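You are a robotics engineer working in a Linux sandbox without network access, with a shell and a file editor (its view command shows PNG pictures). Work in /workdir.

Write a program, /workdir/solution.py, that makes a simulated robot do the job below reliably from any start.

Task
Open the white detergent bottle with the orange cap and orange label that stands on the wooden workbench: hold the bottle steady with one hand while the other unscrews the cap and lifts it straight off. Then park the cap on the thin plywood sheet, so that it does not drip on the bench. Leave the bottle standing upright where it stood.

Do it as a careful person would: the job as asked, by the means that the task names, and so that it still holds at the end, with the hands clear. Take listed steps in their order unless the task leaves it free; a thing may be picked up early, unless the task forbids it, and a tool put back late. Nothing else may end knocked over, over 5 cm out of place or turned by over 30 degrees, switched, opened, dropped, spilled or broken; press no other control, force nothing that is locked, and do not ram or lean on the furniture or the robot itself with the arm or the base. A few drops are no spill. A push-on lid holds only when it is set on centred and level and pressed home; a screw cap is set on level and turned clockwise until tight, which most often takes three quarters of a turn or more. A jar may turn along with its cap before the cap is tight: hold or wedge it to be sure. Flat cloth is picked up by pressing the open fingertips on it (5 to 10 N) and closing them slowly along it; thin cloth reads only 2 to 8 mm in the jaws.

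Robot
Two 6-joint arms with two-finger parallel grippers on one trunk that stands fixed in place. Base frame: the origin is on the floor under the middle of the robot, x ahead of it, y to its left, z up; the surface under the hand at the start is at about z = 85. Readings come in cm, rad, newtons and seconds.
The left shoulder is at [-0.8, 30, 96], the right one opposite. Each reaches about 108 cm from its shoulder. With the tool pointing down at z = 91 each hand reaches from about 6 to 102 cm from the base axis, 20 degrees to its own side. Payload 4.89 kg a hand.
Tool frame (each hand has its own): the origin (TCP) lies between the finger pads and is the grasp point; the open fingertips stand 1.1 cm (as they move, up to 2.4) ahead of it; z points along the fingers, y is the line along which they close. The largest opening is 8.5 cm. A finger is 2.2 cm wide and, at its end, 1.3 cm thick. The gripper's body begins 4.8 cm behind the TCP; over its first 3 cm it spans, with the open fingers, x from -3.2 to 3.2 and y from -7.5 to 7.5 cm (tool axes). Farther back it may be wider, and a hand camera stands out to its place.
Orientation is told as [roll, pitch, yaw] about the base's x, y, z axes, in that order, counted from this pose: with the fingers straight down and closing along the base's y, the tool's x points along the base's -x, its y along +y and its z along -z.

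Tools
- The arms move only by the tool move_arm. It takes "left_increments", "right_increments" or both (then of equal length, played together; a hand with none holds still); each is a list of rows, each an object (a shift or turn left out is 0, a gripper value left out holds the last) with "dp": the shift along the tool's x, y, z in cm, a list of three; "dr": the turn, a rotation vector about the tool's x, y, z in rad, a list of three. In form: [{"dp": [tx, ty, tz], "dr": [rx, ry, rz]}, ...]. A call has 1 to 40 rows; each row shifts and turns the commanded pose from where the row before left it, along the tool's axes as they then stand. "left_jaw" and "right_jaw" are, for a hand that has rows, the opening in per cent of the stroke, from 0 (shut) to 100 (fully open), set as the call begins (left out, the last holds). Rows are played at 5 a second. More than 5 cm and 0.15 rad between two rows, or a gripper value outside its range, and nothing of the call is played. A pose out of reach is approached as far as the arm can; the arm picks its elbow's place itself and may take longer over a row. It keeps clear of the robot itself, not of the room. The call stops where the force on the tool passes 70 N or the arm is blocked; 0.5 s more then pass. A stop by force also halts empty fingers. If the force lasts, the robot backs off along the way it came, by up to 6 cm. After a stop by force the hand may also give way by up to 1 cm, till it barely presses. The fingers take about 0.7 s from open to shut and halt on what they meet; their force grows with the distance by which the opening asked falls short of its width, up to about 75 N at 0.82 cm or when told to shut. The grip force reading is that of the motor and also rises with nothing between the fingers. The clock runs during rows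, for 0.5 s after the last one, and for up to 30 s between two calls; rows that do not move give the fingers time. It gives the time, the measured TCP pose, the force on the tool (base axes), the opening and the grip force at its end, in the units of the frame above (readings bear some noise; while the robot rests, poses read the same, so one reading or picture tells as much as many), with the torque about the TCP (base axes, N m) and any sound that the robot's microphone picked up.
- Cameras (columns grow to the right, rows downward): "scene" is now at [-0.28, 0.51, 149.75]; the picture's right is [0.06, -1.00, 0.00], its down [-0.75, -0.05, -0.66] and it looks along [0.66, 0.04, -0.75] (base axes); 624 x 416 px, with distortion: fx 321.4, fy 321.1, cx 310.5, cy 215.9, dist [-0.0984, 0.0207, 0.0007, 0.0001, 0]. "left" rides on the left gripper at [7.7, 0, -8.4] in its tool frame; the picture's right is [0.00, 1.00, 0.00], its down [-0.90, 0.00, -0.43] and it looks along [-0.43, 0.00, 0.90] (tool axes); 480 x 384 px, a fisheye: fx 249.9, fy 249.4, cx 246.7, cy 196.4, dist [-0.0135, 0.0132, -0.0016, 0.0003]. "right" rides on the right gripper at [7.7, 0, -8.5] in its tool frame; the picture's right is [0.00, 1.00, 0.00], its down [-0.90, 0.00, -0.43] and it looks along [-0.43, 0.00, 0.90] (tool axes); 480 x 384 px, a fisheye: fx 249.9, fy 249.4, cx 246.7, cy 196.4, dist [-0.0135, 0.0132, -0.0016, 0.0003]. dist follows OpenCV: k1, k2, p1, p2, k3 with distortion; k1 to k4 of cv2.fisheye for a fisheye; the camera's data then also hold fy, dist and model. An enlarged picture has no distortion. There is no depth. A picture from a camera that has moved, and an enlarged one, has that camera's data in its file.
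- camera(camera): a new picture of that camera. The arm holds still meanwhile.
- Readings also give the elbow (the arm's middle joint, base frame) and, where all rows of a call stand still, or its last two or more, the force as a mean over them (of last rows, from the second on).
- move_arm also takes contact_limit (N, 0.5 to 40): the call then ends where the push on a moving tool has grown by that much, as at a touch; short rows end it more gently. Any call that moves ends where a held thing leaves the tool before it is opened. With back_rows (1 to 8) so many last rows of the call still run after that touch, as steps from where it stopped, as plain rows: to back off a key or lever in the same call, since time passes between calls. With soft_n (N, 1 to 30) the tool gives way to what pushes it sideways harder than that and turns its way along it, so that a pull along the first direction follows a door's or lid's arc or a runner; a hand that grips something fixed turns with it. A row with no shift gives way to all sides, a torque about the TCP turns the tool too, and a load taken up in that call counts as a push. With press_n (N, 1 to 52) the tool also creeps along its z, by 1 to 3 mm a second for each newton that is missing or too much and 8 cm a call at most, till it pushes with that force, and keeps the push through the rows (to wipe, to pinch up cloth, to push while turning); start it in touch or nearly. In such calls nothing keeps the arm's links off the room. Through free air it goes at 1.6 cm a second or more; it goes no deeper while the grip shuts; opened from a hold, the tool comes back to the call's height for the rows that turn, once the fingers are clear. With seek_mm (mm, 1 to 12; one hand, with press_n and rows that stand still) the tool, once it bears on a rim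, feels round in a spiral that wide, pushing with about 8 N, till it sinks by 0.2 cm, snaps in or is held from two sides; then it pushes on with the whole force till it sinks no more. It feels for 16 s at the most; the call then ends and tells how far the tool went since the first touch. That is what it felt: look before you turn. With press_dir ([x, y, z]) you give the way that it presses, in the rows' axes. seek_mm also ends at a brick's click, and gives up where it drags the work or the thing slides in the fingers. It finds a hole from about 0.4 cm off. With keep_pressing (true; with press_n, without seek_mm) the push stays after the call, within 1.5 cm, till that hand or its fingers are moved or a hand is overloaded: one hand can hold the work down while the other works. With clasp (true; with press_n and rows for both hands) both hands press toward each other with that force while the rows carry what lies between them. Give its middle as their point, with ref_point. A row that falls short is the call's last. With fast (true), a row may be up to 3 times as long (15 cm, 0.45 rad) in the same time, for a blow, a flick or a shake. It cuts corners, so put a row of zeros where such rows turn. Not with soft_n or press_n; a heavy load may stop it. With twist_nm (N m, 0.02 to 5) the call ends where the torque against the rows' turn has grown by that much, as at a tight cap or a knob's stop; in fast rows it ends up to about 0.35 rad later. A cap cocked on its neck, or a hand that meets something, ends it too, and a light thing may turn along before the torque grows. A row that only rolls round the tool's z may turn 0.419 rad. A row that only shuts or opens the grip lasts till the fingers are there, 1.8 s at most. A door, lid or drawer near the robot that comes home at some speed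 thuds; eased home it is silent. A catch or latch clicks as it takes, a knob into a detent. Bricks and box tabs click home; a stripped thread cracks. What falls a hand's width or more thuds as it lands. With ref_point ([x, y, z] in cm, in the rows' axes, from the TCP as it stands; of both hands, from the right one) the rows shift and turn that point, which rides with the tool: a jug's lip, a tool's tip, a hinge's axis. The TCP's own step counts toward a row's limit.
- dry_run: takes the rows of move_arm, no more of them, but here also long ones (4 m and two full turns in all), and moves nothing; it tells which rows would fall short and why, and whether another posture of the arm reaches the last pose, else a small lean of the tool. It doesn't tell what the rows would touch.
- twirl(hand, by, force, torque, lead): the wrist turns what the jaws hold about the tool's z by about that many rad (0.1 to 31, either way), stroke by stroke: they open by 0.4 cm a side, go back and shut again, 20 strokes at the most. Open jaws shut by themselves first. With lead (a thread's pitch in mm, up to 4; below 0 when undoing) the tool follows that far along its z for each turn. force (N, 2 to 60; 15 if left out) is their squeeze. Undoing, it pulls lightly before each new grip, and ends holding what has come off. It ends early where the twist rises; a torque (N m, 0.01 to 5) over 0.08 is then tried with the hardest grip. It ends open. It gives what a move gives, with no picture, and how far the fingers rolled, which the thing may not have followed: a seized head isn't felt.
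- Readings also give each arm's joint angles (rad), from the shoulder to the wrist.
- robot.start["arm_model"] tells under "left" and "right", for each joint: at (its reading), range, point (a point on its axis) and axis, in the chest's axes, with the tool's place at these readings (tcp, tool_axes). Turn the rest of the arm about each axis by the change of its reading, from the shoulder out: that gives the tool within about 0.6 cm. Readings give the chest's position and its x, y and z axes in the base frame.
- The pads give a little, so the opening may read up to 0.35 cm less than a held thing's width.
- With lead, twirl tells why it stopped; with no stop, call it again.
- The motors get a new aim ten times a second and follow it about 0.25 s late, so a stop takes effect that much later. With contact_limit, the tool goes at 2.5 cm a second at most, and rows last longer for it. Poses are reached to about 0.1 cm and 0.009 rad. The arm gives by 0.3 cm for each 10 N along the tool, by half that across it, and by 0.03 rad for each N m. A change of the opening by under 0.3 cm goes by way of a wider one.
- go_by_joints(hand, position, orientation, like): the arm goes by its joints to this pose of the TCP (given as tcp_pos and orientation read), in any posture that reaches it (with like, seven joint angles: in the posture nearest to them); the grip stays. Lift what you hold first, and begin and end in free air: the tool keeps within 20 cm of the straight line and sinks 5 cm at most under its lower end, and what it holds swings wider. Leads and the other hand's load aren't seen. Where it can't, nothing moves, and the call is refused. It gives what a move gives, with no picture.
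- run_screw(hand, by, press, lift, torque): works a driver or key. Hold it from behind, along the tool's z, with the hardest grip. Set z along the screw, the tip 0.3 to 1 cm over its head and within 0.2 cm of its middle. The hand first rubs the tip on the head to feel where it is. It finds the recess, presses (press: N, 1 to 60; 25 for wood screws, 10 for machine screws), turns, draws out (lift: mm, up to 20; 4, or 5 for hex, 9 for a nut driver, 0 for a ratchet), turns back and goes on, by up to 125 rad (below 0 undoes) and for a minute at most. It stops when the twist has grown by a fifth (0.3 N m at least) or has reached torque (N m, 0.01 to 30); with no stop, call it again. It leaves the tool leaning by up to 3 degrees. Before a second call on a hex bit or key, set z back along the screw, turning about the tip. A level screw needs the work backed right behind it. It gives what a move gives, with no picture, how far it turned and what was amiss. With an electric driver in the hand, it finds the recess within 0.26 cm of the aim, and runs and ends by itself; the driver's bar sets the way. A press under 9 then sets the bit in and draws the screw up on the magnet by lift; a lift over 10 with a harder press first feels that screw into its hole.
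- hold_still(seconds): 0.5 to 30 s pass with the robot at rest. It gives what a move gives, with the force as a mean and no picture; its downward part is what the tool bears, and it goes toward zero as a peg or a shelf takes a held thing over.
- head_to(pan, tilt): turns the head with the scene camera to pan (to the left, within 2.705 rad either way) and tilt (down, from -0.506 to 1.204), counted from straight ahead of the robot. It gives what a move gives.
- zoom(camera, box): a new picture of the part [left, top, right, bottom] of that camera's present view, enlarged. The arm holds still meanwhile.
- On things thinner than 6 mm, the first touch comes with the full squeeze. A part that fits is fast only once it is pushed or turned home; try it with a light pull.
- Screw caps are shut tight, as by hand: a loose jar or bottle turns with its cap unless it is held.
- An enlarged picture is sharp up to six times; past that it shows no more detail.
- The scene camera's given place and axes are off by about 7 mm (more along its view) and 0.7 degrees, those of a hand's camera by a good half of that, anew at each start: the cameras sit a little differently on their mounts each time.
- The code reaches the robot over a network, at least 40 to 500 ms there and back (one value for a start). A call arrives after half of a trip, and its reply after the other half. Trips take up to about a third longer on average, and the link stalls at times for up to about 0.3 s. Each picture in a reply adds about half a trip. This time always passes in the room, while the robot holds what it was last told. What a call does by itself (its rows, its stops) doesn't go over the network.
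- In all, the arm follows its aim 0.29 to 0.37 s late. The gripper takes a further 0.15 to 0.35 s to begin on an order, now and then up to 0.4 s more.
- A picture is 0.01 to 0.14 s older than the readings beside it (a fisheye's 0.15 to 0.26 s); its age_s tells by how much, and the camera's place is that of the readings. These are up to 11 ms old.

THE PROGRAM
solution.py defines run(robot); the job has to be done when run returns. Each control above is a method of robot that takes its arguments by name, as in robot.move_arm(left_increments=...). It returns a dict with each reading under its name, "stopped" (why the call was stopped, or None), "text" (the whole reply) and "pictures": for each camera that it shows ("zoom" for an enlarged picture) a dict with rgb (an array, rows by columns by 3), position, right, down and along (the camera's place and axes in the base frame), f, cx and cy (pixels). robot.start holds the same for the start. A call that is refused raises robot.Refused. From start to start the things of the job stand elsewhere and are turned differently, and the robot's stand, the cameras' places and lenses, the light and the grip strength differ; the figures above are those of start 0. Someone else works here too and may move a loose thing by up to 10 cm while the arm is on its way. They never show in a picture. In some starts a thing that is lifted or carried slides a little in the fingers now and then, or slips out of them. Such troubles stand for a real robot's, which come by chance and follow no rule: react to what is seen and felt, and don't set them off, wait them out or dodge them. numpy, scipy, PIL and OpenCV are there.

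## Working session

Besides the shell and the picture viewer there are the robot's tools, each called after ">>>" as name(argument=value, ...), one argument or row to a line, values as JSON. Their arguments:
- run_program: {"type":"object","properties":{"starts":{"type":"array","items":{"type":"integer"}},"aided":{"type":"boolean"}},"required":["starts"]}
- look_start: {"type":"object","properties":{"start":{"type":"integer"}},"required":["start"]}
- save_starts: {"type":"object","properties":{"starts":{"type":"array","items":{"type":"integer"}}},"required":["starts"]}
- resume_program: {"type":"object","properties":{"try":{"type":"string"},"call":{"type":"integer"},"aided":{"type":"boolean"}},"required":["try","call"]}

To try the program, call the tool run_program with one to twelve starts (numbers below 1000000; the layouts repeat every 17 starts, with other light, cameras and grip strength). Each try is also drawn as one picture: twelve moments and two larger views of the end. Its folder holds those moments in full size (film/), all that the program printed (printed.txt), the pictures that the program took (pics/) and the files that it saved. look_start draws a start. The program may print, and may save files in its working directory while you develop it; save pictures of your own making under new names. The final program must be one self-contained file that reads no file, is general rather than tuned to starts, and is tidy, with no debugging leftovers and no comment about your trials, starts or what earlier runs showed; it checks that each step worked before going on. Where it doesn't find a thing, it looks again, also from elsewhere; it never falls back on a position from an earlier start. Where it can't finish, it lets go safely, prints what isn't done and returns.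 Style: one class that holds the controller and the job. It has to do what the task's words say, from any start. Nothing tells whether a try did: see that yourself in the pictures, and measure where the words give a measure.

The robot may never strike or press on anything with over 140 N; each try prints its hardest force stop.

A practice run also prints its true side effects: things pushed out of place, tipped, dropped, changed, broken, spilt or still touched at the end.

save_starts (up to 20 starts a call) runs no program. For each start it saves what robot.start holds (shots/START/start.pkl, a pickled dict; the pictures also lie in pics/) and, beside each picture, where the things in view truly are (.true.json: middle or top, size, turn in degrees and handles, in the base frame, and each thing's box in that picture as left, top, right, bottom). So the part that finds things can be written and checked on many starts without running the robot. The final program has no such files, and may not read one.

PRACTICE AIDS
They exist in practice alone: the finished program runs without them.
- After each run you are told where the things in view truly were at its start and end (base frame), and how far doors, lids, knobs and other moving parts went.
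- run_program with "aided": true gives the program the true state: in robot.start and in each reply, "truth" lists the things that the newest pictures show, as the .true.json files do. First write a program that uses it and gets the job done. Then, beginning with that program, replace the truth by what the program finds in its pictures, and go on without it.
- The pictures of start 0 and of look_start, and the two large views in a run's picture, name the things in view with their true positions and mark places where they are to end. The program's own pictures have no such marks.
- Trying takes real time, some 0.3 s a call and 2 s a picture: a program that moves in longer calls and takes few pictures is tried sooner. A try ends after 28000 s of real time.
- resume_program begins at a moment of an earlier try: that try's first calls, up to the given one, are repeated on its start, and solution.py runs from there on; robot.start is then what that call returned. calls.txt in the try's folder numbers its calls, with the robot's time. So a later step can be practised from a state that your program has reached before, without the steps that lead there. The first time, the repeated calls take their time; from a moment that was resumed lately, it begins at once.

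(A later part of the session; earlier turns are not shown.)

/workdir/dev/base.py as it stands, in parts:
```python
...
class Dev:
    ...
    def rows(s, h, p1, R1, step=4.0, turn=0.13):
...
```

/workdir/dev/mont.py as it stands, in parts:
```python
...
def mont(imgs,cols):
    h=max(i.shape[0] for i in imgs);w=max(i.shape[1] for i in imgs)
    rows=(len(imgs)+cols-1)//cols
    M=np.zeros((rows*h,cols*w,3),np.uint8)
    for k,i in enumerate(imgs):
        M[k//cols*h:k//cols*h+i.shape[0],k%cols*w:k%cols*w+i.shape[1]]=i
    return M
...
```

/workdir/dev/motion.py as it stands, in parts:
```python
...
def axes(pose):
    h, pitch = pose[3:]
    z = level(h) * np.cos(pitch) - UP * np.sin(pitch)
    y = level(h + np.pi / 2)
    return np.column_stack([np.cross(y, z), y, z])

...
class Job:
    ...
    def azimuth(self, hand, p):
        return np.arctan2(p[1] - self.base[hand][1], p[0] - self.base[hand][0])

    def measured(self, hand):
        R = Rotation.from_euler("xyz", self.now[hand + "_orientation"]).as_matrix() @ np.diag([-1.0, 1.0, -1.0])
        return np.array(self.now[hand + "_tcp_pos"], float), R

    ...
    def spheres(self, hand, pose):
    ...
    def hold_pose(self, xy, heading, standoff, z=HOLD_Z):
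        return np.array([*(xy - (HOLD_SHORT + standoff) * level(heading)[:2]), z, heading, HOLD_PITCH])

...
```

```bash
cd /workdir; for s in 14 6 3 9; do echo == $s; sed -n '/lifted/,$p' runs/009_start$s/log.txt | sed "s/('ply.*//; s/('det.*('lid/('lid/" | cut -c1-250 | head -12; done; grep -l MOVED runs/009*/printed.txt
```

```text
== 14
   truth lifted ('lid', [51.8, -46.2, 116.1], -164.0, 1) 
right t 109.5 [ 51.87 -45.6  117.34  -1.52   1.22] err 0.12 F [0.0, 1.1, 0.5] Mz 0.02 gap 3.96 70.2 stop None 
left t 111.3 [ 50.3  -45.55  97.57  -0.33   0.35]  F [-0.4, -0.1, -0.3] Mz 0.02 gap 8.47 0.0 stop None 
left t 113.0 [ 46.5  -44.27  97.34  -0.34   0.35] err 0.19 F [0.6, 0.2, 0.2] Mz -0.02 gap 8.47 0.0 stop None 
left t 123.0 [ 32.66  41.91 127.17   0.     1.57] err 0.39 F [-0.2, 0.0, -0.1] Mz 0.05 gap 8.47 0.1 stop None 
   truth sheet2 ('lid', [51.9, -45.9, 115.9], 108.0, 0) 
right t 130.5 [ 72.82 -11.99 102.9    0.55   1.22] err 21.57 F [0.2, 0.0, 0.2] Mz -0.01 gap 0.0 57.3 stop stopped in row 34 (right hand): the held thing left the tool; the commanded pose is now the measured one heard: thud
stopped in row 34 (right hand): the held thing left the tool; the commanded pose is now the measured one
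   truth hover ('lid', [70.4, -17.8, 86.2], -122.0, 0) 
right t 151.9 [82.38  3.6  87.92  0.55  1.23] err 1.55 F [0.6, -0.4, 1.0] Mz 0.02 gap 0.0 62.8 stop stopped in row 16 (right hand): the force on the tool changed by as much as was asked; the commanded pose now lies on the row's line, as far along as 
   truth down ('lid', [70.4, -17.8, 86.2], -122.0, 0) 
right t 153.9 [82.31  3.57 87.9   0.54  1.23]  F [-0.9, 0.5, -1.0] Mz 0.01 gap 5.96 0.0 stop None 
== 6
   truth lifted ('lid', [50.0, -30.1, 116.1], 166.0, 0) 
right t 94.5 [ 50.   -29.62 117.36  -1.13   1.22] err 0.07 F [-0.1, 0.6, -0.3] Mz 0.01 gap 3.91 63.8 stop None 
left t 95.9 [ 48.33 -30.77  97.44   0.42   0.35]  F [-1.1, 0.2, 0.1] Mz 0.01 gap 8.52 0.0 stop None 
left t 97.6 [ 43.93 -32.93  97.55   0.42   0.35] err 0.09 F [-1.0, 0.6, 0.1] Mz 0.03 gap 8.52 0.1 stop None 
left t 107.8 [ 32.74  42.15 126.74   0.     1.57] err 0.40 F [-0.3, 0.2, -0.4] Mz 0.04 gap 8.52 0.0 stop None 
   truth sheet2 ('lid', [50.1, -30.0, 116.0], 5.0, 0) 
right t 115.0 [74.72  0.74 96.74  0.57  1.23] err 6.09 F [0.2, -1.0, -0.7] Mz -0.01 gap 0.01 49.3 stop stopped in row 33 (right hand): the held thing left the tool; the commanded pose is now the measured one heard: thud
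stopped in row 33 (right hand): the held thing left the tool; the commanded pose is now the measured one
   truth hover ('lid', [53.2, 16.8, 86.2], -119.0, 180) 
right t 124.0 [77.64  3.89 87.9   0.57  1.22] err 1.36 F [0.2, -0.3, 0.0] Mz -0.01 gap 0.01 55.8 stop stopped in row 40 (right hand): the force on the tool changed by as much as was asked; the commanded pose now lies on the row's line, as far along a
   truth down ('lid', [53.2, 16.8, 86.2], -119.0, 180) 
right t 125.9 [77.62  3.89 87.87  0.57  1.22]  F [0.6, 0.0, -0.3] Mz 0.01 gap 5.98 0.0 stop None 
== 3
   truth lifted ('lid', [64.3, -30.2, 115.9], 117.0, 1) 
right t 94.2 [ 64.3  -30.63 117.32   1.6    1.22] err 0.06 F [0.3, -0.5, 0.3] Mz -0.04 gap 3.88 68.1 stop None 
left t 95.7 [ 62.73 -29.55  97.58  -0.4    0.36]  F [-0.5, -1.0, 0.3] Mz 0.0 gap 8.52 0.1 stop None 
left t 100.0 [ 47.78 -23.29  97.42  -0.4    0.35] err 0.16 F [0.8, 0.3, 1.1] Mz 0.0 gap 8.52 0.1 stop None 
left t 107.7 [ 32.91  41.95 126.65   0.     1.57] err 0.36 F [0.3, 0.6, -0.5] Mz -0.06 gap 8.52 0.0 stop None 
   truth sheet2 ('lid', [64.3, -30.2, 115.9], 117.0, 0) 
right t 112.0 [ 71.06  -7.1  108.75   0.67   1.22] err 27.46 F [-0.3, 0.6, -0.2] Mz 0.0 gap 0.01 54.0 stop stopped in row 17 (right hand): the held thing left the tool; the commanded pose is now the measured one heard: thud
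stopped in row 17 (right hand): the held thing left the tool; the commanded pose is now the measured one
   truth hover ('lid', [62.6, -17.4, 86.2], -160.0, 180) 
right t 140.6 [77.56 13.63 87.91  0.67  1.22] err 1.51 F [-0.6, 0.3, 0.7] Mz 0.0 gap 0.01 54.5 stop stopped in row 5 (right hand): the force on the tool changed by as much as was asked; the commanded pose now lies on the row's line, as far along as t
   truth down ('lid', [62.6, -17.4, 86.2], -160.0, 180) 
right t 142.8 [77.58 13.6  87.87  0.67  1.22]  F [-0.2, 0.6, -0.5] Mz -0.01 gap 5.94 0.1 stop None 
== 9
   truth lifted ('lid', [54.2, -18.1, 115.7], -19.0, 0) 
right t 105.8 [ 53.82 -17.96 117.32  -0.01   1.22] err 0.04 F [-0.9, -1.4, -0.9] Mz 0.04 gap 3.92 71.5 stop None 
left t 107.8 [ 52.36 -18.7   97.67   0.38   0.35]  F [-0.2, -0.4, 0.5] Mz -0.02 gap 8.54 0.1 stop None 
left t 111.6 [ 39.64 -23.95  97.43   0.39   0.35] err 0.12 F [-1.1, -0.1, 0.1] Mz -0.01 gap 8.54 0.1 stop None 
left t 113.5 [ 38.79 -21.39  97.46   0.22   0.35] err 70.17 F [0.1, -0.5, -0.4] Mz -0.01 gap 8.54 0.1 stop None 
```

View /workdir/runs/009_start9/film.png

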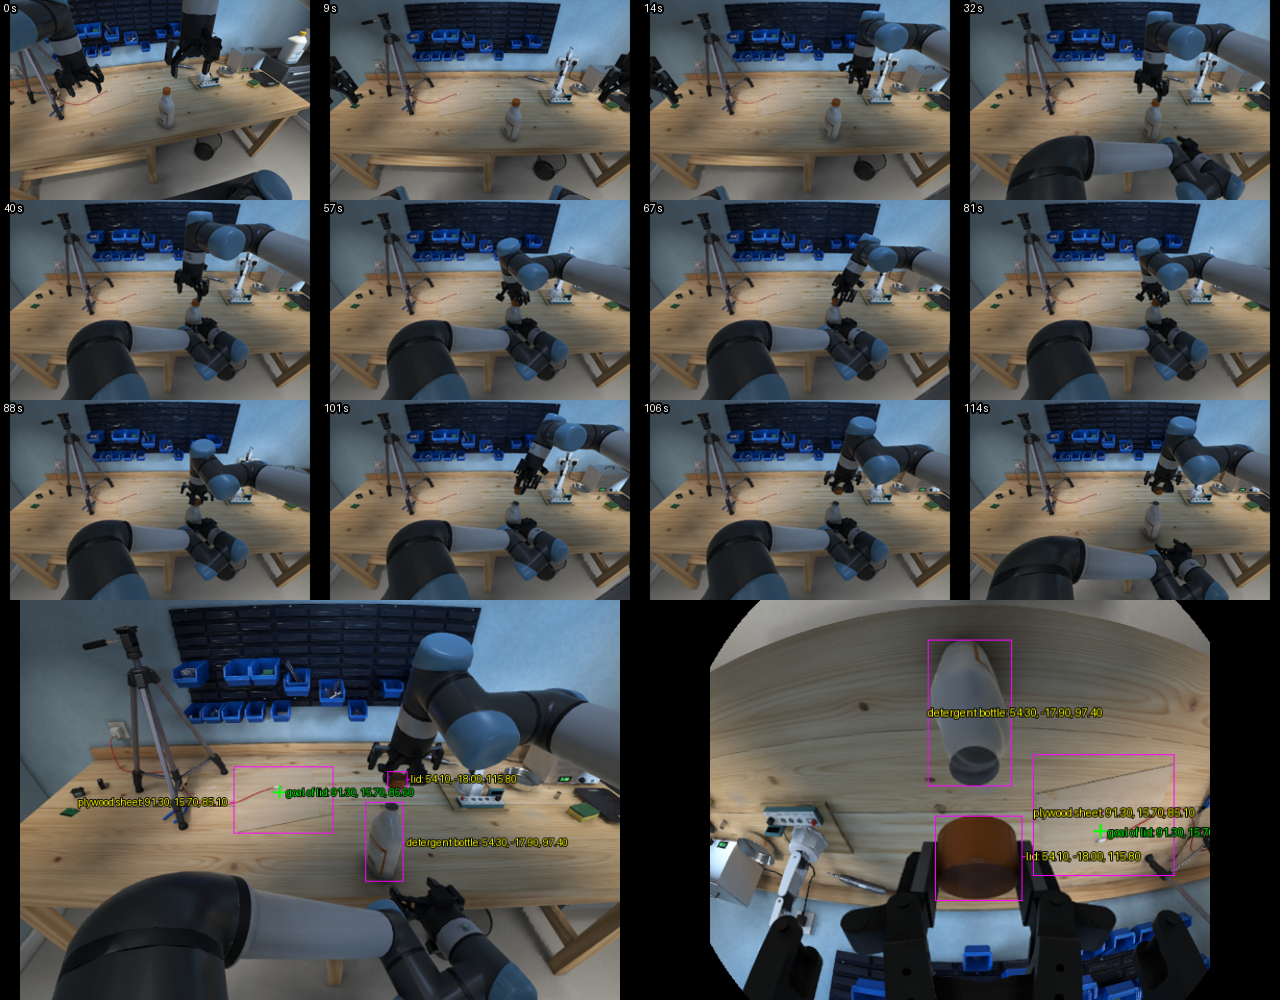

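```bash
cd /workdir; tail -3 runs/009_start9/calls.txt; grep -c . runs/009_start9/log.txt;  sed '/^def run(robot)/,$d' dev/motion.py > solution.py; cat >> solution.py <<'E'
def run(robot):
    robot.start['arm_model'] = {'left': {'point': [[6, 42, 0]]}, 'right': {'point': [[6, -42, 0]]}}
    j = Job(robot)
    def dry(hand, poses):
        p, R = j.measured(hand); rows = []
        for pose in poses:
            R1 = axes(pose)
            rows.append({"dp": (R.T @ (pose[:3] - p)).tolist(), "dr": Rotation.from_matrix(R.T @ R1).as_rotvec().tolist()})
            p, R = pose[:3], R1
        return robot.dry_run(**{hand + '_increments': rows})
    def gap(pose):
        own = j.spheres('left', pose); other = j.spheres('right', j.pose('right'))
        if own is None: return None
        g = np.linalg.norm(own[:, None, :3] - other[None, :, :3], axis=2) - own[:, None, 3] - other[None, :, 3]
        a, b = np.unravel_index(g.argmin(), g.shape)
        return round(float(g.min()), 1), own[a, :3].round().tolist(), other[b, :3].round().tolist()
    xy = np.array([54.2, -18.0]); easy = j.azimuth('left', xy)
    print(j.pose('left'))
    import re
    for k, h in enumerate((-0.5, -0.25, -0.1, 0, 0.1, 0.2, 0.3, 0.38, 0.5, 0.7)):
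        poses = [j.hold_pose(xy, x, 0) for x in np.linspace(0.38, h, 6)] + [j.hold_pose(xy, h, s) for s in range(1, 31)]
        rep = dry('left', poses)
        m = re.search(r'\(row (\d+): ([^;]*)', rep['text'])
        print(h, m and (int(m[1]) - 6, m[2], gap(poses[int(m[1]) - 1]), gap(poses[int(m[1]) - 2])))
E
```

```text
36 107.8 s move_arm
37 111.6 s move_arm
38 113.5 s move_arm
41
```

>>> resume_program(
  try="009_start9",
  call=36,
  aided=true,
)

```text
start 9: the program ran to its end; ended at 109 s after 10 calls; force stops 0; side effects: detergent/cap is still touched; picture: runs/010_start9/film.png
truly, at the start (base frame, cm): detergent bottle middle [54.2, -18.0, 97.4], turned 22.0 degrees; lid middle [54.2, -18.0, 108.9], turned 22.0 degrees; plywood sheet middle [91.3, 15.7, 85.1], turned -74.0 degrees
truly, at the end (base frame, cm): detergent bottle middle [54.2, -18.0, 97.4], turned 21.0 degrees; lid middle [54.1, -18.0, 115.9], turned -126.0 degrees; plywood sheet middle [91.3, 15.7, 85.1], turned -74.0 degrees
[ 52.39       -18.74        97.65         0.37781936   0.34879471]
-0.5 None
-0.25 (30, "the arm would meet the robot's body", (10.6, [9.0, -6.0, 103.0], [2.0, -27.0, 96.0]), (10.7, [10.0, -7.0, 103.0], [2.0, -27.0, 96.0]))
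-0.1 (30, "the arm would meet the robot's body", (4.0, [3.0, -13.0, 105.0], [2.0, -29.0, 104.0]), (4.0, [4.0, -13.0, 105.0], [2.0, -29.0, 104.0]))
0 (22, 'the arm would meet the other arm', (-0.3, [6.0, -18.0, 106.0], [2.0, -29.0, 104.0]), (0.1, [7.0, -18.0, 106.0], [2.0, -29.0, 104.0]))
0.1 (16, 'the arm would meet the other arm', (0.4, [12.0, -22.0, 106.0], [2.0, -29.0, 104.0]), (1.3, [13.0, -22.0, 106.0], [2.0, -29.0, 104.0]))
0.2 (15, 'the arm would meet the other arm', (0.3, [14.0, -26.0, 106.0], [2.0, -29.0, 104.0]), (1.3, [15.0, -26.0, 106.0], [2.0, -29.0, 104.0]))
0.3 (16, 'the arm would meet the other arm', (0.2, [14.0, -31.0, 106.0], [2.0, -29.0, 104.0]), (1.1, [15.0, -30.0, 106.0], [2.0, -29.0, 104.0]))
0.38 (19, 'the arm would meet the other arm', (-1.5, [11.0, -26.0, 108.0], [1.0, -29.0, 107.0]), (-0.7, [12.0, -25.0, 108.0], [1.0, -29.0, 107.0]))
0.5 (19, 'the arm would meet the other arm', (-0.0, [13.0, -29.0, 112.0], [1.0, -29.0, 110.0]), (0.7, [14.0, -28.0, 112.0], [1.0, -29.0, 110.0]))
0.7 (18, 'joint 3 at its end (1 is at the shoulder)', None, None)
```

```bash
cd /workdir && ls . dev runs shots && cat dev/motion.py
```

```text
.:
dev
pics
runs
shots
solution.py
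start0

dev:
a.png
b.png
base.py
feas.py
feas2.py
kin.py
mont.py
motion.py
runs
scene0.png
scene1.png
shots
t1.py

runs:
002_start0
003_start0
004_start0
005_start12
005_start13
005_start14
005_start2
005_start6
005_start9
006_start6
007_start6
008_start14
008_start2
008_start6
009_start1
009_start12
009_start13
009_start14
009_start16
009_start3
009_start4
009_start5
009_start6
009_start7
009_start8
009_start9
010_start9

shots:
0
1
10
11
12
13
14
15
16
2
3
4
5
6
7
8
9
import pickle
import cv2
import numpy as np
from scipy.spatial.transform import Rotation

UP = np.array([0.0, 0.0, 1.0])
DOWN = np.pi / 2
BENCH_Z = 85.0
CAP_TOP = BENCH_Z + 25.1
CAP_RADIUS, CAP_HEIGHT = 2.0, 2.4
HOLD_Z, HOLD_PITCH, HOLD_SHORT = BENCH_Z + 12.5, np.radians(20), 1.8
CAP_PITCH = np.radians(70)
UPPER_ARM, FOREARM, WRIST_IN, WRIST_OUT, TOOL = 42.5, 39.2, 13.4, 10.0, 24.2
SIDE = {"left": 1, "right": -1}

class Trouble(Exception):
    pass

def wrap(a):
    return (a + np.pi) % (2 * np.pi) - np.pi

def level(h):
    return np.array([np.cos(h), np.sin(h), 0.0])

def axes(pose):
    h, pitch = pose[3:]
    z = level(h) * np.cos(pitch) - UP * np.sin(pitch)
    y = level(h + np.pi / 2)
    return np.column_stack([np.cross(y, z), y, z])

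def between(poses, step, turn):
    out = []
    for a, b in zip(poses, poses[1:]):
        d = b - a
        n = int(max(np.linalg.norm(d[:3]) / step, np.hypot(*d[3:]) / turn)) + 1
        out += [a + d * k / n for k in range(1, n + 1)]
    return out

class Job:
    def __init__(self, robot):
        self.robot = robot
        self.now = robot.start
        chest = np.array(robot.start["chest position"])
        self.base = {h: chest + robot.start["arm_model"][h]["point"][0] for h in SIDE}
        self.holder, self.capper = "left", "right"
        self.shots = []

    def call(self, name, **kw):
        reply = getattr(self.robot, name)(**kw)
        self.now = {**self.now, **reply}
        return reply

    def azimuth(self, hand, p):
        return np.arctan2(p[1] - self.base[hand][1], p[0] - self.base[hand][0])

    def measured(self, hand):
        R = Rotation.from_euler("xyz", self.now[hand + "_orientation"]).as_matrix() @ np.diag([-1.0, 1.0, -1.0])
        return np.array(self.now[hand + "_tcp_pos"], float), R

    def pose(self, hand):
        p, R = self.measured(hand)
        q = self.now[hand + "_joint angles"]
        near = SIDE[hand] * (q[6] - q[0])
        h = near + wrap(np.arctan2(-R[0, 1], R[1, 1]) - near)
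        return np.array([*p, h, np.arctan2(-R[2, 2], R[:, 2] @ level(h))])

    def move(self, hand, *poses, step=3.0, turn=0.13, jaw=None, **kw):
        p, R = self.measured(hand)
        rows = []
        for pose in between([self.pose(hand), *poses], step, turn):
            R1 = axes(pose)
            rows.append({"dp": (R.T @ (pose[:3] - p)).tolist(), "dr": Rotation.from_matrix(R.T @ R1).as_rotvec().tolist()})
            p, R = pose[:3], R1
        if jaw is not None:
            kw[hand + "_jaw"] = jaw
        for k in range(0, len(rows), 40):
            if self.call("move_arm", **{hand + "_increments": rows[k:k + 40]}, **kw)["stopped"]:
                break
        self.log(hand, poses[-1])
        if not self.now["stopped"] and np.linalg.norm(self.pose(hand)[:3] - poses[-1][:3]) > 1.5:
            raise Trouble("short")
        return self.now["stopped"]

    def out(self, *a):
        np.set_printoptions(suppress=True)
        print(*a, file=open('log.txt', 'a'))

    def log(self, h, aim=None):
        r = self.now
        self.out(h, 't', r['time_s'], np.round(self.pose(h), 2), '' if aim is None else 'err %.2f' % np.linalg.norm(aim[:3] - self.pose(h)[:3]), 'F', r[h + '_force'], 'Mz', r[h + '_moment'][2], 'gap', r[h + '_finger_gap'], r[h + '_finger_force'], 'stop', r['stopped'], r['text'].split('head pan')[1].partition('\n')[2])

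    def jaw(self, hand, opening):
        self.call("move_arm", **{hand + "_increments": [{}], hand + "_jaw": opening})
        self.log(hand)
        return self.now[hand + "_finger_gap"]

    def spheres(self, hand, pose):
        s, base, R = SIDE[hand], self.base[hand], axes(pose)
        z = R[:, 2]
        wrist = pose[:3] - TOOL * z
        r = np.hypot(*(wrist - base)[:2])
        if r < WRIST_IN + 5:
            return None
        h = self.azimuth(hand, wrist) + s * np.arcsin(WRIST_IN / r)
        out, inward = level(h), -s * level(h + np.pi / 2)
        link = s * np.cross(inward, z)
        if np.linalg.norm(link) < 0.24:
            return None
        link /= np.linalg.norm(link)
        knee = wrist - WRIST_OUT * link
        tip = knee - WRIST_IN * inward
        a, b = (tip - base) @ out, (tip - base)[2]
        cos = (a * a + b * b - UPPER_ARM ** 2 - FOREARM ** 2) / (2 * UPPER_ARM * FOREARM)
        roll = np.arctan2(np.cross(R[:, 0], link) @ z, -link @ R[:, 0])
        if not -0.92 < cos < 0.94 or abs(roll) > 2.95:
            return None
        lean = np.arctan2(a, b) - np.arctan2(FOREARM * np.sqrt(1 - cos ** 2), UPPER_ARM + FOREARM * cos)
        elbow = base + UPPER_ARM * (out * np.sin(lean) + UP * np.cos(lean))
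        tool = lambda *v: pose[:3] + R @ v
        links = [(base - 16 * UP, base, 7.5), (base, base + 15 * inward, 7.2), (base + 13.8 * inward, elbow + 13.8 * inward, 6.7),
                 (elbow + 15 * inward, elbow, 7), (elbow, tip, 5.5), (tip - 2 * inward, knee, 5.3), (knee - 2 * link, wrist, 5.3),
                 (wrist - 2 * z, tool(0, 0, -16), 5.3), (tool(0, 0, -16), tool(0, 0, -8), 4.2), (tool(0, -5.5, -5), tool(0, 5.5, -5), 2.2),
                 (tool(0, 5, -3), tool(0, 5, 0), 1.1), (tool(0, -5, -3), tool(0, -5, 0), 1.1), (tool(-4.5, 0, -8.5), tool(7.7, 0, -8.4), 2.5)]
        return np.vstack([np.linspace([*p, size], [*q, size], int(np.linalg.norm(q - p) / 3) + 2) for p, q, size in links])

    def fits(self, hand, pose, other=None, margin=1.5):
        own = self.spheres(hand, pose)
        if own is None or other is None:
            return own is not None
        gaps = np.linalg.norm(own[:, None, :3] - other[None, :, :3], axis=2) - own[:, None, 3] - other[None, :, 3]
        return gaps.min() > margin

    def rest_pose(self, hand):
        return np.array([33.0, 42.0 * SIDE[hand], 127.0, 0.0, DOWN])

    def hold_pose(self, xy, heading, standoff, z=HOLD_Z):
        return np.array([*(xy - (HOLD_SHORT + standoff) * level(heading)[:2]), z, heading, HOLD_PITCH])

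    def cap_pose(self, xy, top, heading):
        pose = np.array([*xy, top - 0.8, heading, CAP_PITCH])
        pose[:3] -= 1.1 * axes(pose)[:, 2]
        return pose

    def view_poses(self, xy):
        az = self.azimuth(self.capper, xy)
        return [np.array([*(xy + 7.7 * level(az + a)[:2]), CAP_TOP + 7, az + a, DOWN]) for a in (-1.9, 1.9)]

    def route(self, xy, heading, beside):
        other = self.spheres(self.capper, beside)
        easy = self.azimuth(self.holder, xy)
        path, room = [], 16
        for h in np.linspace(easy, heading, int(abs(heading - easy) / 0.12) + 2):
            least = 2.5 + 5 * abs(np.sin(h - heading))
            while room >= least and not all(self.fits(self.holder, self.hold_pose(xy, h, s), other) for s in (room, room / 2, 0)):
                room -= 0.5
            if room < least:
                return 0, None
            path.append(self.hold_pose(xy, h, room))
        for s in (22, 18, 26, 14, 30):
            high = self.hold_pose(xy, easy, s, CAP_TOP + 11)
            if all(self.fits(self.holder, p, other) for p in between([path[0], high], 6, 1)):
                return room, [high, *path]
        return 0, None

    def stroke_range(self, xy, other):
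        az = self.azimuth(self.capper, xy)
        best, run = [], []
        for h in az + np.arange(-2.2, 2.21, 0.1):
            good = all(self.fits(self.capper, self.cap_pose(xy, CAP_TOP + dz, h), other) for dz in (0, 7))
            run = (run + [h])[-29:] if good else []
            if len(run) > len(best) or (run and len(run) == len(best) and abs(np.mean(run) - az) < abs(np.mean(best) - az)):
                best = run
        return (best[0], best[-1]) if len(best) > 10 else None

    def plan_hold(self, xy, yaw):
        easy = self.azimuth(self.holder, xy)
        best = None
        for heading in (easy + wrap(yaw - easy), easy + wrap(yaw + np.pi - easy)):
            holding = self.spheres(self.holder, self.hold_pose(xy, heading, 0))
            stroke = None if holding is None else self.stroke_range(xy, holding)
            if stroke is None:
                continue
            ins = [(*self.route(xy, heading, v), v) for v in self.view_poses(xy)[::-1]]
            outs = [(*self.route(xy, heading, v), v) for v in (self.cap_pose(xy, CAP_TOP + 7, h) for h in np.linspace(*stroke[::-1], 4))]
            way_in, way_out = (max(ways, key=lambda w: min(w[0], 12)) for ways in (ins, outs))
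            score = min(way_in[0], way_out[0]) - 2 * abs(heading - easy)
            if way_in[1] and way_out[1] and (best is None or score > best[0]):
                best = score, heading, stroke, way_in[1:], way_out[1:]
        return best and best[1:]

    def snap(self, cam, box=None, tag=''):
        rep = self.call('camera', camera=cam) if box is None else self.call('zoom', camera=cam, box=[int(b) for b in box])
        p = rep['pictures'][cam if box is None else 'zoom']
        self.T = {t['name']: t for t in rep.get('truth', [])}
        self.shots.append(dict(p, tag=tag, cam=cam, box=box, read={k: v for k, v in self.now.items() if k not in ('pictures', 'text', 'truth')}, truth=self.T))
        self.out('   truth', tag, *[(n[:3], self.T[n]['centre'], self.T[n]['yaw'], self.T[n]['tilt']) for n in ('detergent bottle', 'lid', 'plywood sheet') if n in self.T])
        return p

    def truth(self, cam, tag):
        self.snap(cam, tag=tag)
        t = self.T['detergent bottle']
        return np.array(t['centre'][:2]), np.radians(t['yaw'])

    def run(self):
        H, C = self.holder, self.capper
        for h in SIDE:
            p = self.pose(h); p[2] = 127
            self.move(h, p, self.rest_pose(h))
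        self.call('head_to', pan=0.0, tilt=0.68)
        xy, yaw = self.truth('scene', 'scene')
        sheet = np.array(self.T['plywood sheet']['centre'])
        self.snap('scene', [150, 110, 400, 277], 'sheet')
        for attempt in range(4):
            for v in self.view_poses(xy):
                self.move(C, v)
                xy2, yaw = self.truth(C, 'view')
            if np.linalg.norm(xy2 - xy) > 1:
                print('MOVED'); xy = xy2; continue
            plan = self.plan_hold(xy, yaw)
            if plan is None:
                raise Trouble('no plan')
            heading, (lo, hi), (path, watch), (path_out, wait) = plan
            self.move(C, watch)
            self.move(H, *path)
            xy2, yaw = self.truth(C, 'watch')
            if np.linalg.norm(xy2 - xy) > 1:
                print('MOVED'); xy = xy2; self.move(H, *path[::-1], self.rest_pose(H)); continue
            self.move(H, self.hold_pose(xy, heading, 0), step=0.5, contact_limit=3)
            break
        self.jaw(H, 0)
        xy, yaw = self.truth(C, 'held')
        az = self.azimuth(C, xy)
        self.move(C, self.cap_pose(xy, CAP_TOP + 6, lo), jaw=70)
        top = CAP_TOP
        self.move(C, self.cap_pose(xy, top, lo), step=0.5, contact_limit=5)
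        for stroke in range(8):
            self.move(C, self.cap_pose(xy, top, lo))
            self.jaw(C, 0)
            arc = [self.cap_pose(xy, top + 0.07 * a, lo + a) for a in np.arange(0, hi - lo + 0.01, 0.1)]
            self.move(C, *arc[1:6], turn=0.04)
            self.log(H)
            self.move(C, *arc[6:], turn=0.11)
            top += 0.07 * (hi - lo)
            self.move(C, self.pose(C) + [0, 0, 0.7, 0, 0], step=0.2)
            self.call('hold_still', seconds=0.5); self.log(C); self.log(H)
            if self.now[C + '_force'][2] > -3:
                break
            self.move(C, self.pose(C) - [0, 0, 0.7, 0, 0])
            self.jaw(C, 70)
            self.move(C, *arc[::-1], turn=0.14)
        self.move(C, self.pose(C) + [0, 0, 6, 0, 0], step=0.5)
        self.snap(C, tag='lifted')
        self.move(C, *[self.cap_pose(xy, CAP_TOP + 7, h) for h in np.linspace(hi, wait[3], 10)])
        self.jaw(H, 100)
        self.move(H, path_out[-1], step=1)
        self.move(H, *path_out[::-1], self.rest_pose(H))
        self.snap('scene', [150, 110, 400, 277], 'sheet2')
        spot = sheet[:2] + [-8, -6]
        while not self.fits(C, self.cap_pose(spot, BENCH_Z + 8, self.azimuth(C, spot))):
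            spot -= level(self.azimuth(C, spot))[:2] * 0.5
        az2 = self.azimuth(C, spot)
        d = (spot - xy) / np.linalg.norm(spot - xy)
        self.move(C, self.cap_pose(xy + 13 * d, CAP_TOP + 6, az2), self.cap_pose(spot, BENCH_Z + 8, az2), step=2)
        self.snap(C, tag='hover')
        self.move(C, self.cap_pose(spot, BENCH_Z + 1.5, az2), step=0.25, contact_limit=3)
        self.snap(C, tag='down')
        self.jaw(C, 70)
        self.move(C, self.cap_pose(spot, BENCH_Z + 8, az2), step=1)
        self.snap(C, tag='parked')
        mid = self.base[C][:2] + 65 * level(az2)[:2]
        self.move(C, np.array([*mid, 122, az2, CAP_PITCH]), self.rest_pose(C))
        self.snap('scene', tag='end')
        self.snap('scene', [150, 110, 400, 277], 'sheet3')

def run(robot):
    j = Job(robot)
    try:
        j.run()
    except Trouble as e:
        print('TROUBLE', e)
    finally:
        pickle.dump(j.shots, open('shots.pkl', 'wb'))
```

```bash
cd /workdir && cat dev/mont.py dev/t1.py; cat shots/0/pics/*scene*.true.json | head -150; ls shots/0/pics; nproc; python -c "import cv2, scipy, numpy; print(cv2.__version__, scipy.__version__, numpy.__version__)"
```

```text
import sys,pickle,numpy as np,cv2
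def mont(imgs,cols):
    h=max(i.shape[0] for i in imgs);w=max(i.shape[1] for i in imgs)
    rows=(len(imgs)+cols-1)//cols
    M=np.zeros((rows*h,cols*w,3),np.uint8)
    for k,i in enumerate(imgs):
        M[k//cols*h:k//cols*h+i.shape[0],k%cols*w:k%cols*w+i.shape[1]]=i
    return M
if __name__=='__main__':
    for n,ss in enumerate([range(0,9),range(9,17)]):
        ims=[]
        for s in ss:
            d=pickle.load(open(f'shots/{s}/start.pkl','rb'))
            i=d['pictures']['scene']['rgb'][:,:,::-1].copy()
            cv2.putText(i,str(s),(5,400),0,1,(0,255,0),2)
            ims.append(i)
        cv2.imwrite(f'dev/scene{n}.png',mont(ims,3))
import pickle,json,time,numpy as np,motion
class R: pass
for s in range(17):
    r=R();r.start=pickle.load(open(f'shots/{s}/start.pkl','rb'))
    j=motion.Job(r)
    t=json.load(open(f'shots/{s}/pics/000_scene.true.json'))['things'][0]
    xy=np.array(t['centre'][:2]);t0=time.time()
    p=j.plan_hold(xy,np.radians(t['yaw']))
    f=lambda P:[round(float(np.linalg.norm(q[:2]-xy)-1.8)) for q in (P[0],P[1],P[-1])]
    print(s,round(time.time()-t0,2),*(p and (np.round(np.degrees(p[0])),np.round(p[1],2),f(p[2][0]),p[2][1][3].round(2),f(p[3][0]),p[3][1][3].round(2)) or ['none']))
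{"time_s": 0.0, "things": [{"name": "detergent bottle", "centre": [59.9, -26.6, 97.4], "size": [10.0, 6.2, 24.8], "yaw": -65.0, "tilt": 0, "foot_top_z": [85.0, 109.8], "box": [398, 150, 451, 226]}, {"name": "lid", "centre": [59.9, -26.6, 108.9], "size": [4.0, 4.0, 2.4], "yaw": -65.0, "tilt": 0, "foot_top_z": [107.7, 110.1], "box": [431, 136, 451, 156]}, {"name": "plywood sheet", "centre": [91.3, 20.7, 85.1], "size": [33.3, 35.4, 0.3], "yaw": -74.0, "tilt": 0, "foot_top_z": [85.0, 85.3], "box": [214, 112, 323, 184]}]}000_left.json
000_left.png
000_left.true.json
000_right.json
000_right.png
000_right.true.json
000_scene.json
000_scene.png
000_scene.true.json
2
4.12.0 1.16.1 2.3.5
```

View /workdir/dev/scene0.png

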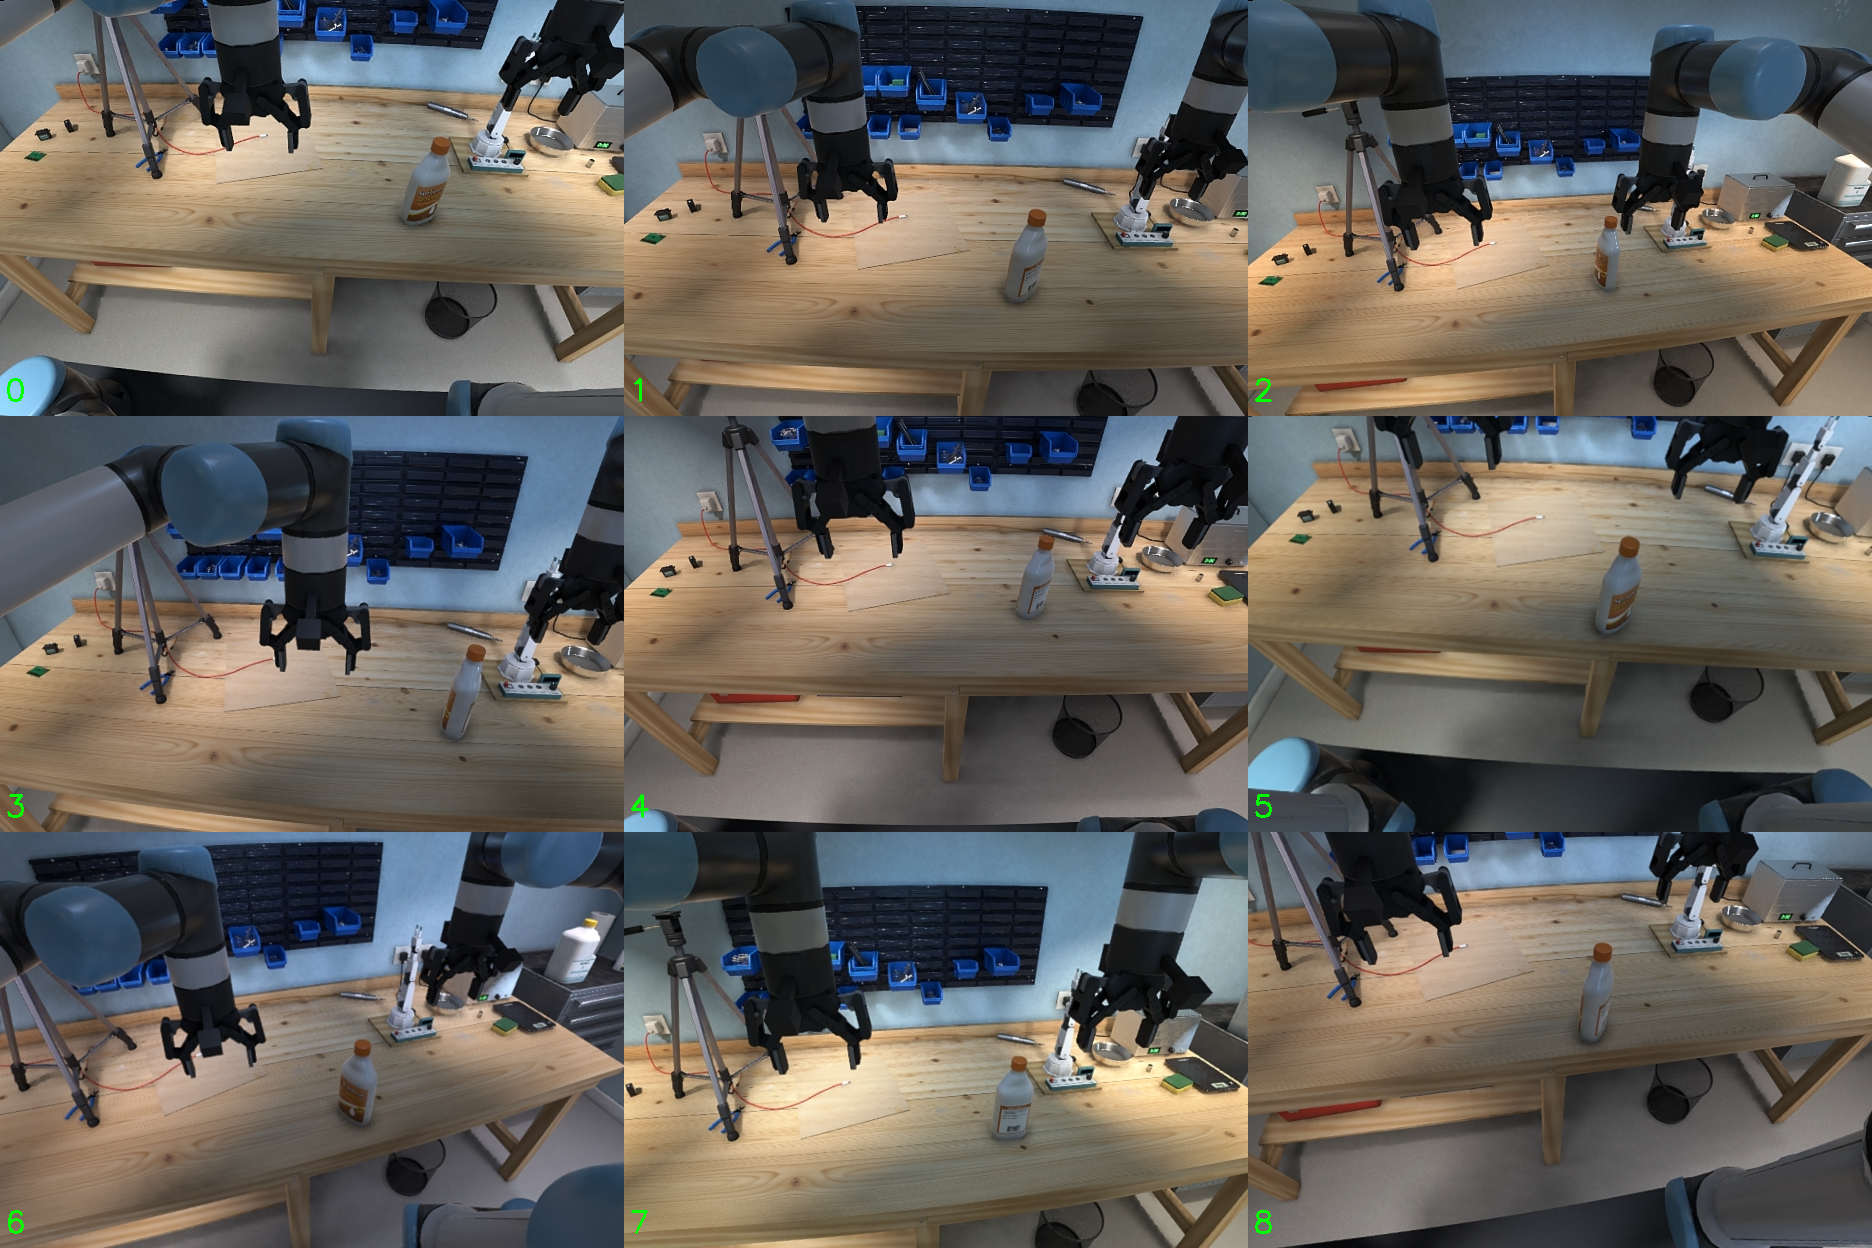

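```bash
cd /workdir/dev && cat > ld.py <<'E'
import pickle,glob,numpy as np,cv2
from mont import mont
def shots(pat='runs/009_*', tag=None):
    out=[]
    for f in sorted(glob.glob(pat+'/shots.pkl')):
        for s in pickle.load(open(f,'rb')):
            if tag is None or s['tag']==tag or (isinstance(tag,(tuple,list)) and s['tag'] in tag):
                s['run']=f.split('/')[1]; out.append(s)
    return out
def save(imgs,cols,name='a.png',scale=1):
    M=mont(imgs,cols)
    if scale!=1: M=cv2.resize(M,None,fx=scale,fy=scale,interpolation=cv2.INTER_AREA if scale<1 else cv2.INTER_CUBIC)
    cv2.imwrite(name,M[:,:,::-1])
E
python - <<'E'
from ld import *
S=shots(tag='scene')
print([s['run'] for s in S])
print({k:v for k,v in S[0].items() if k not in('rgb','read','truth')})
save([s['rgb'] for s in S],3)
S=shots(tag='view')
print({k:v for k,v in S[0].items() if k not in('rgb','read','truth')})
save([s['rgb'] for s in S[:16]],4,'b.png')
E
```

```text
['009_start1', '009_start12', '009_start13', '009_start14', '009_start16', '009_start3', '009_start4', '009_start5', '009_start6', '009_start7', '009_start8', '009_start9']
{'position': array([6.1000e-01, 1.0000e-02, 1.5128e+02]), 'right': array([ 8.e-04, -1.e+00,  0.e+00]), 'down': array([-6.276e-01, -5.000e-04, -7.785e-01]), 'along': array([ 7.785e-01,  6.000e-04, -6.276e-01]), 'f': 336.5, 'cx': 310.5, 'cy': 215.9, 'fy': 336.3, 'dist': array([-0.0984,  0.0207,  0.0007,  0.0001,  0.    ]), 'model': 'radial', 'age_s': 0.124, 'tag': 'scene', 'cam': 'scene', 'box': None, 'run': '009_start1'}
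{'position': array([ 62.45, -22.16, 125.64]), 'right': array([1.    , 0.0074, 0.0016]), 'down': array([ 0.0061, -0.9049,  0.4258]), 'along': array([ 0.0046, -0.4258, -0.9048]), 'f': 249.9, 'cx': 246.7, 'cy': 196.4, 'fy': 249.4, 'dist': array([-0.0135,  0.0132, -0.0016,  0.0003]), 'model': 'fisheye', 'age_s': 0.193, 'tag': 'view', 'cam': 'right', 'box': None, 'run': '009_start1'}
```

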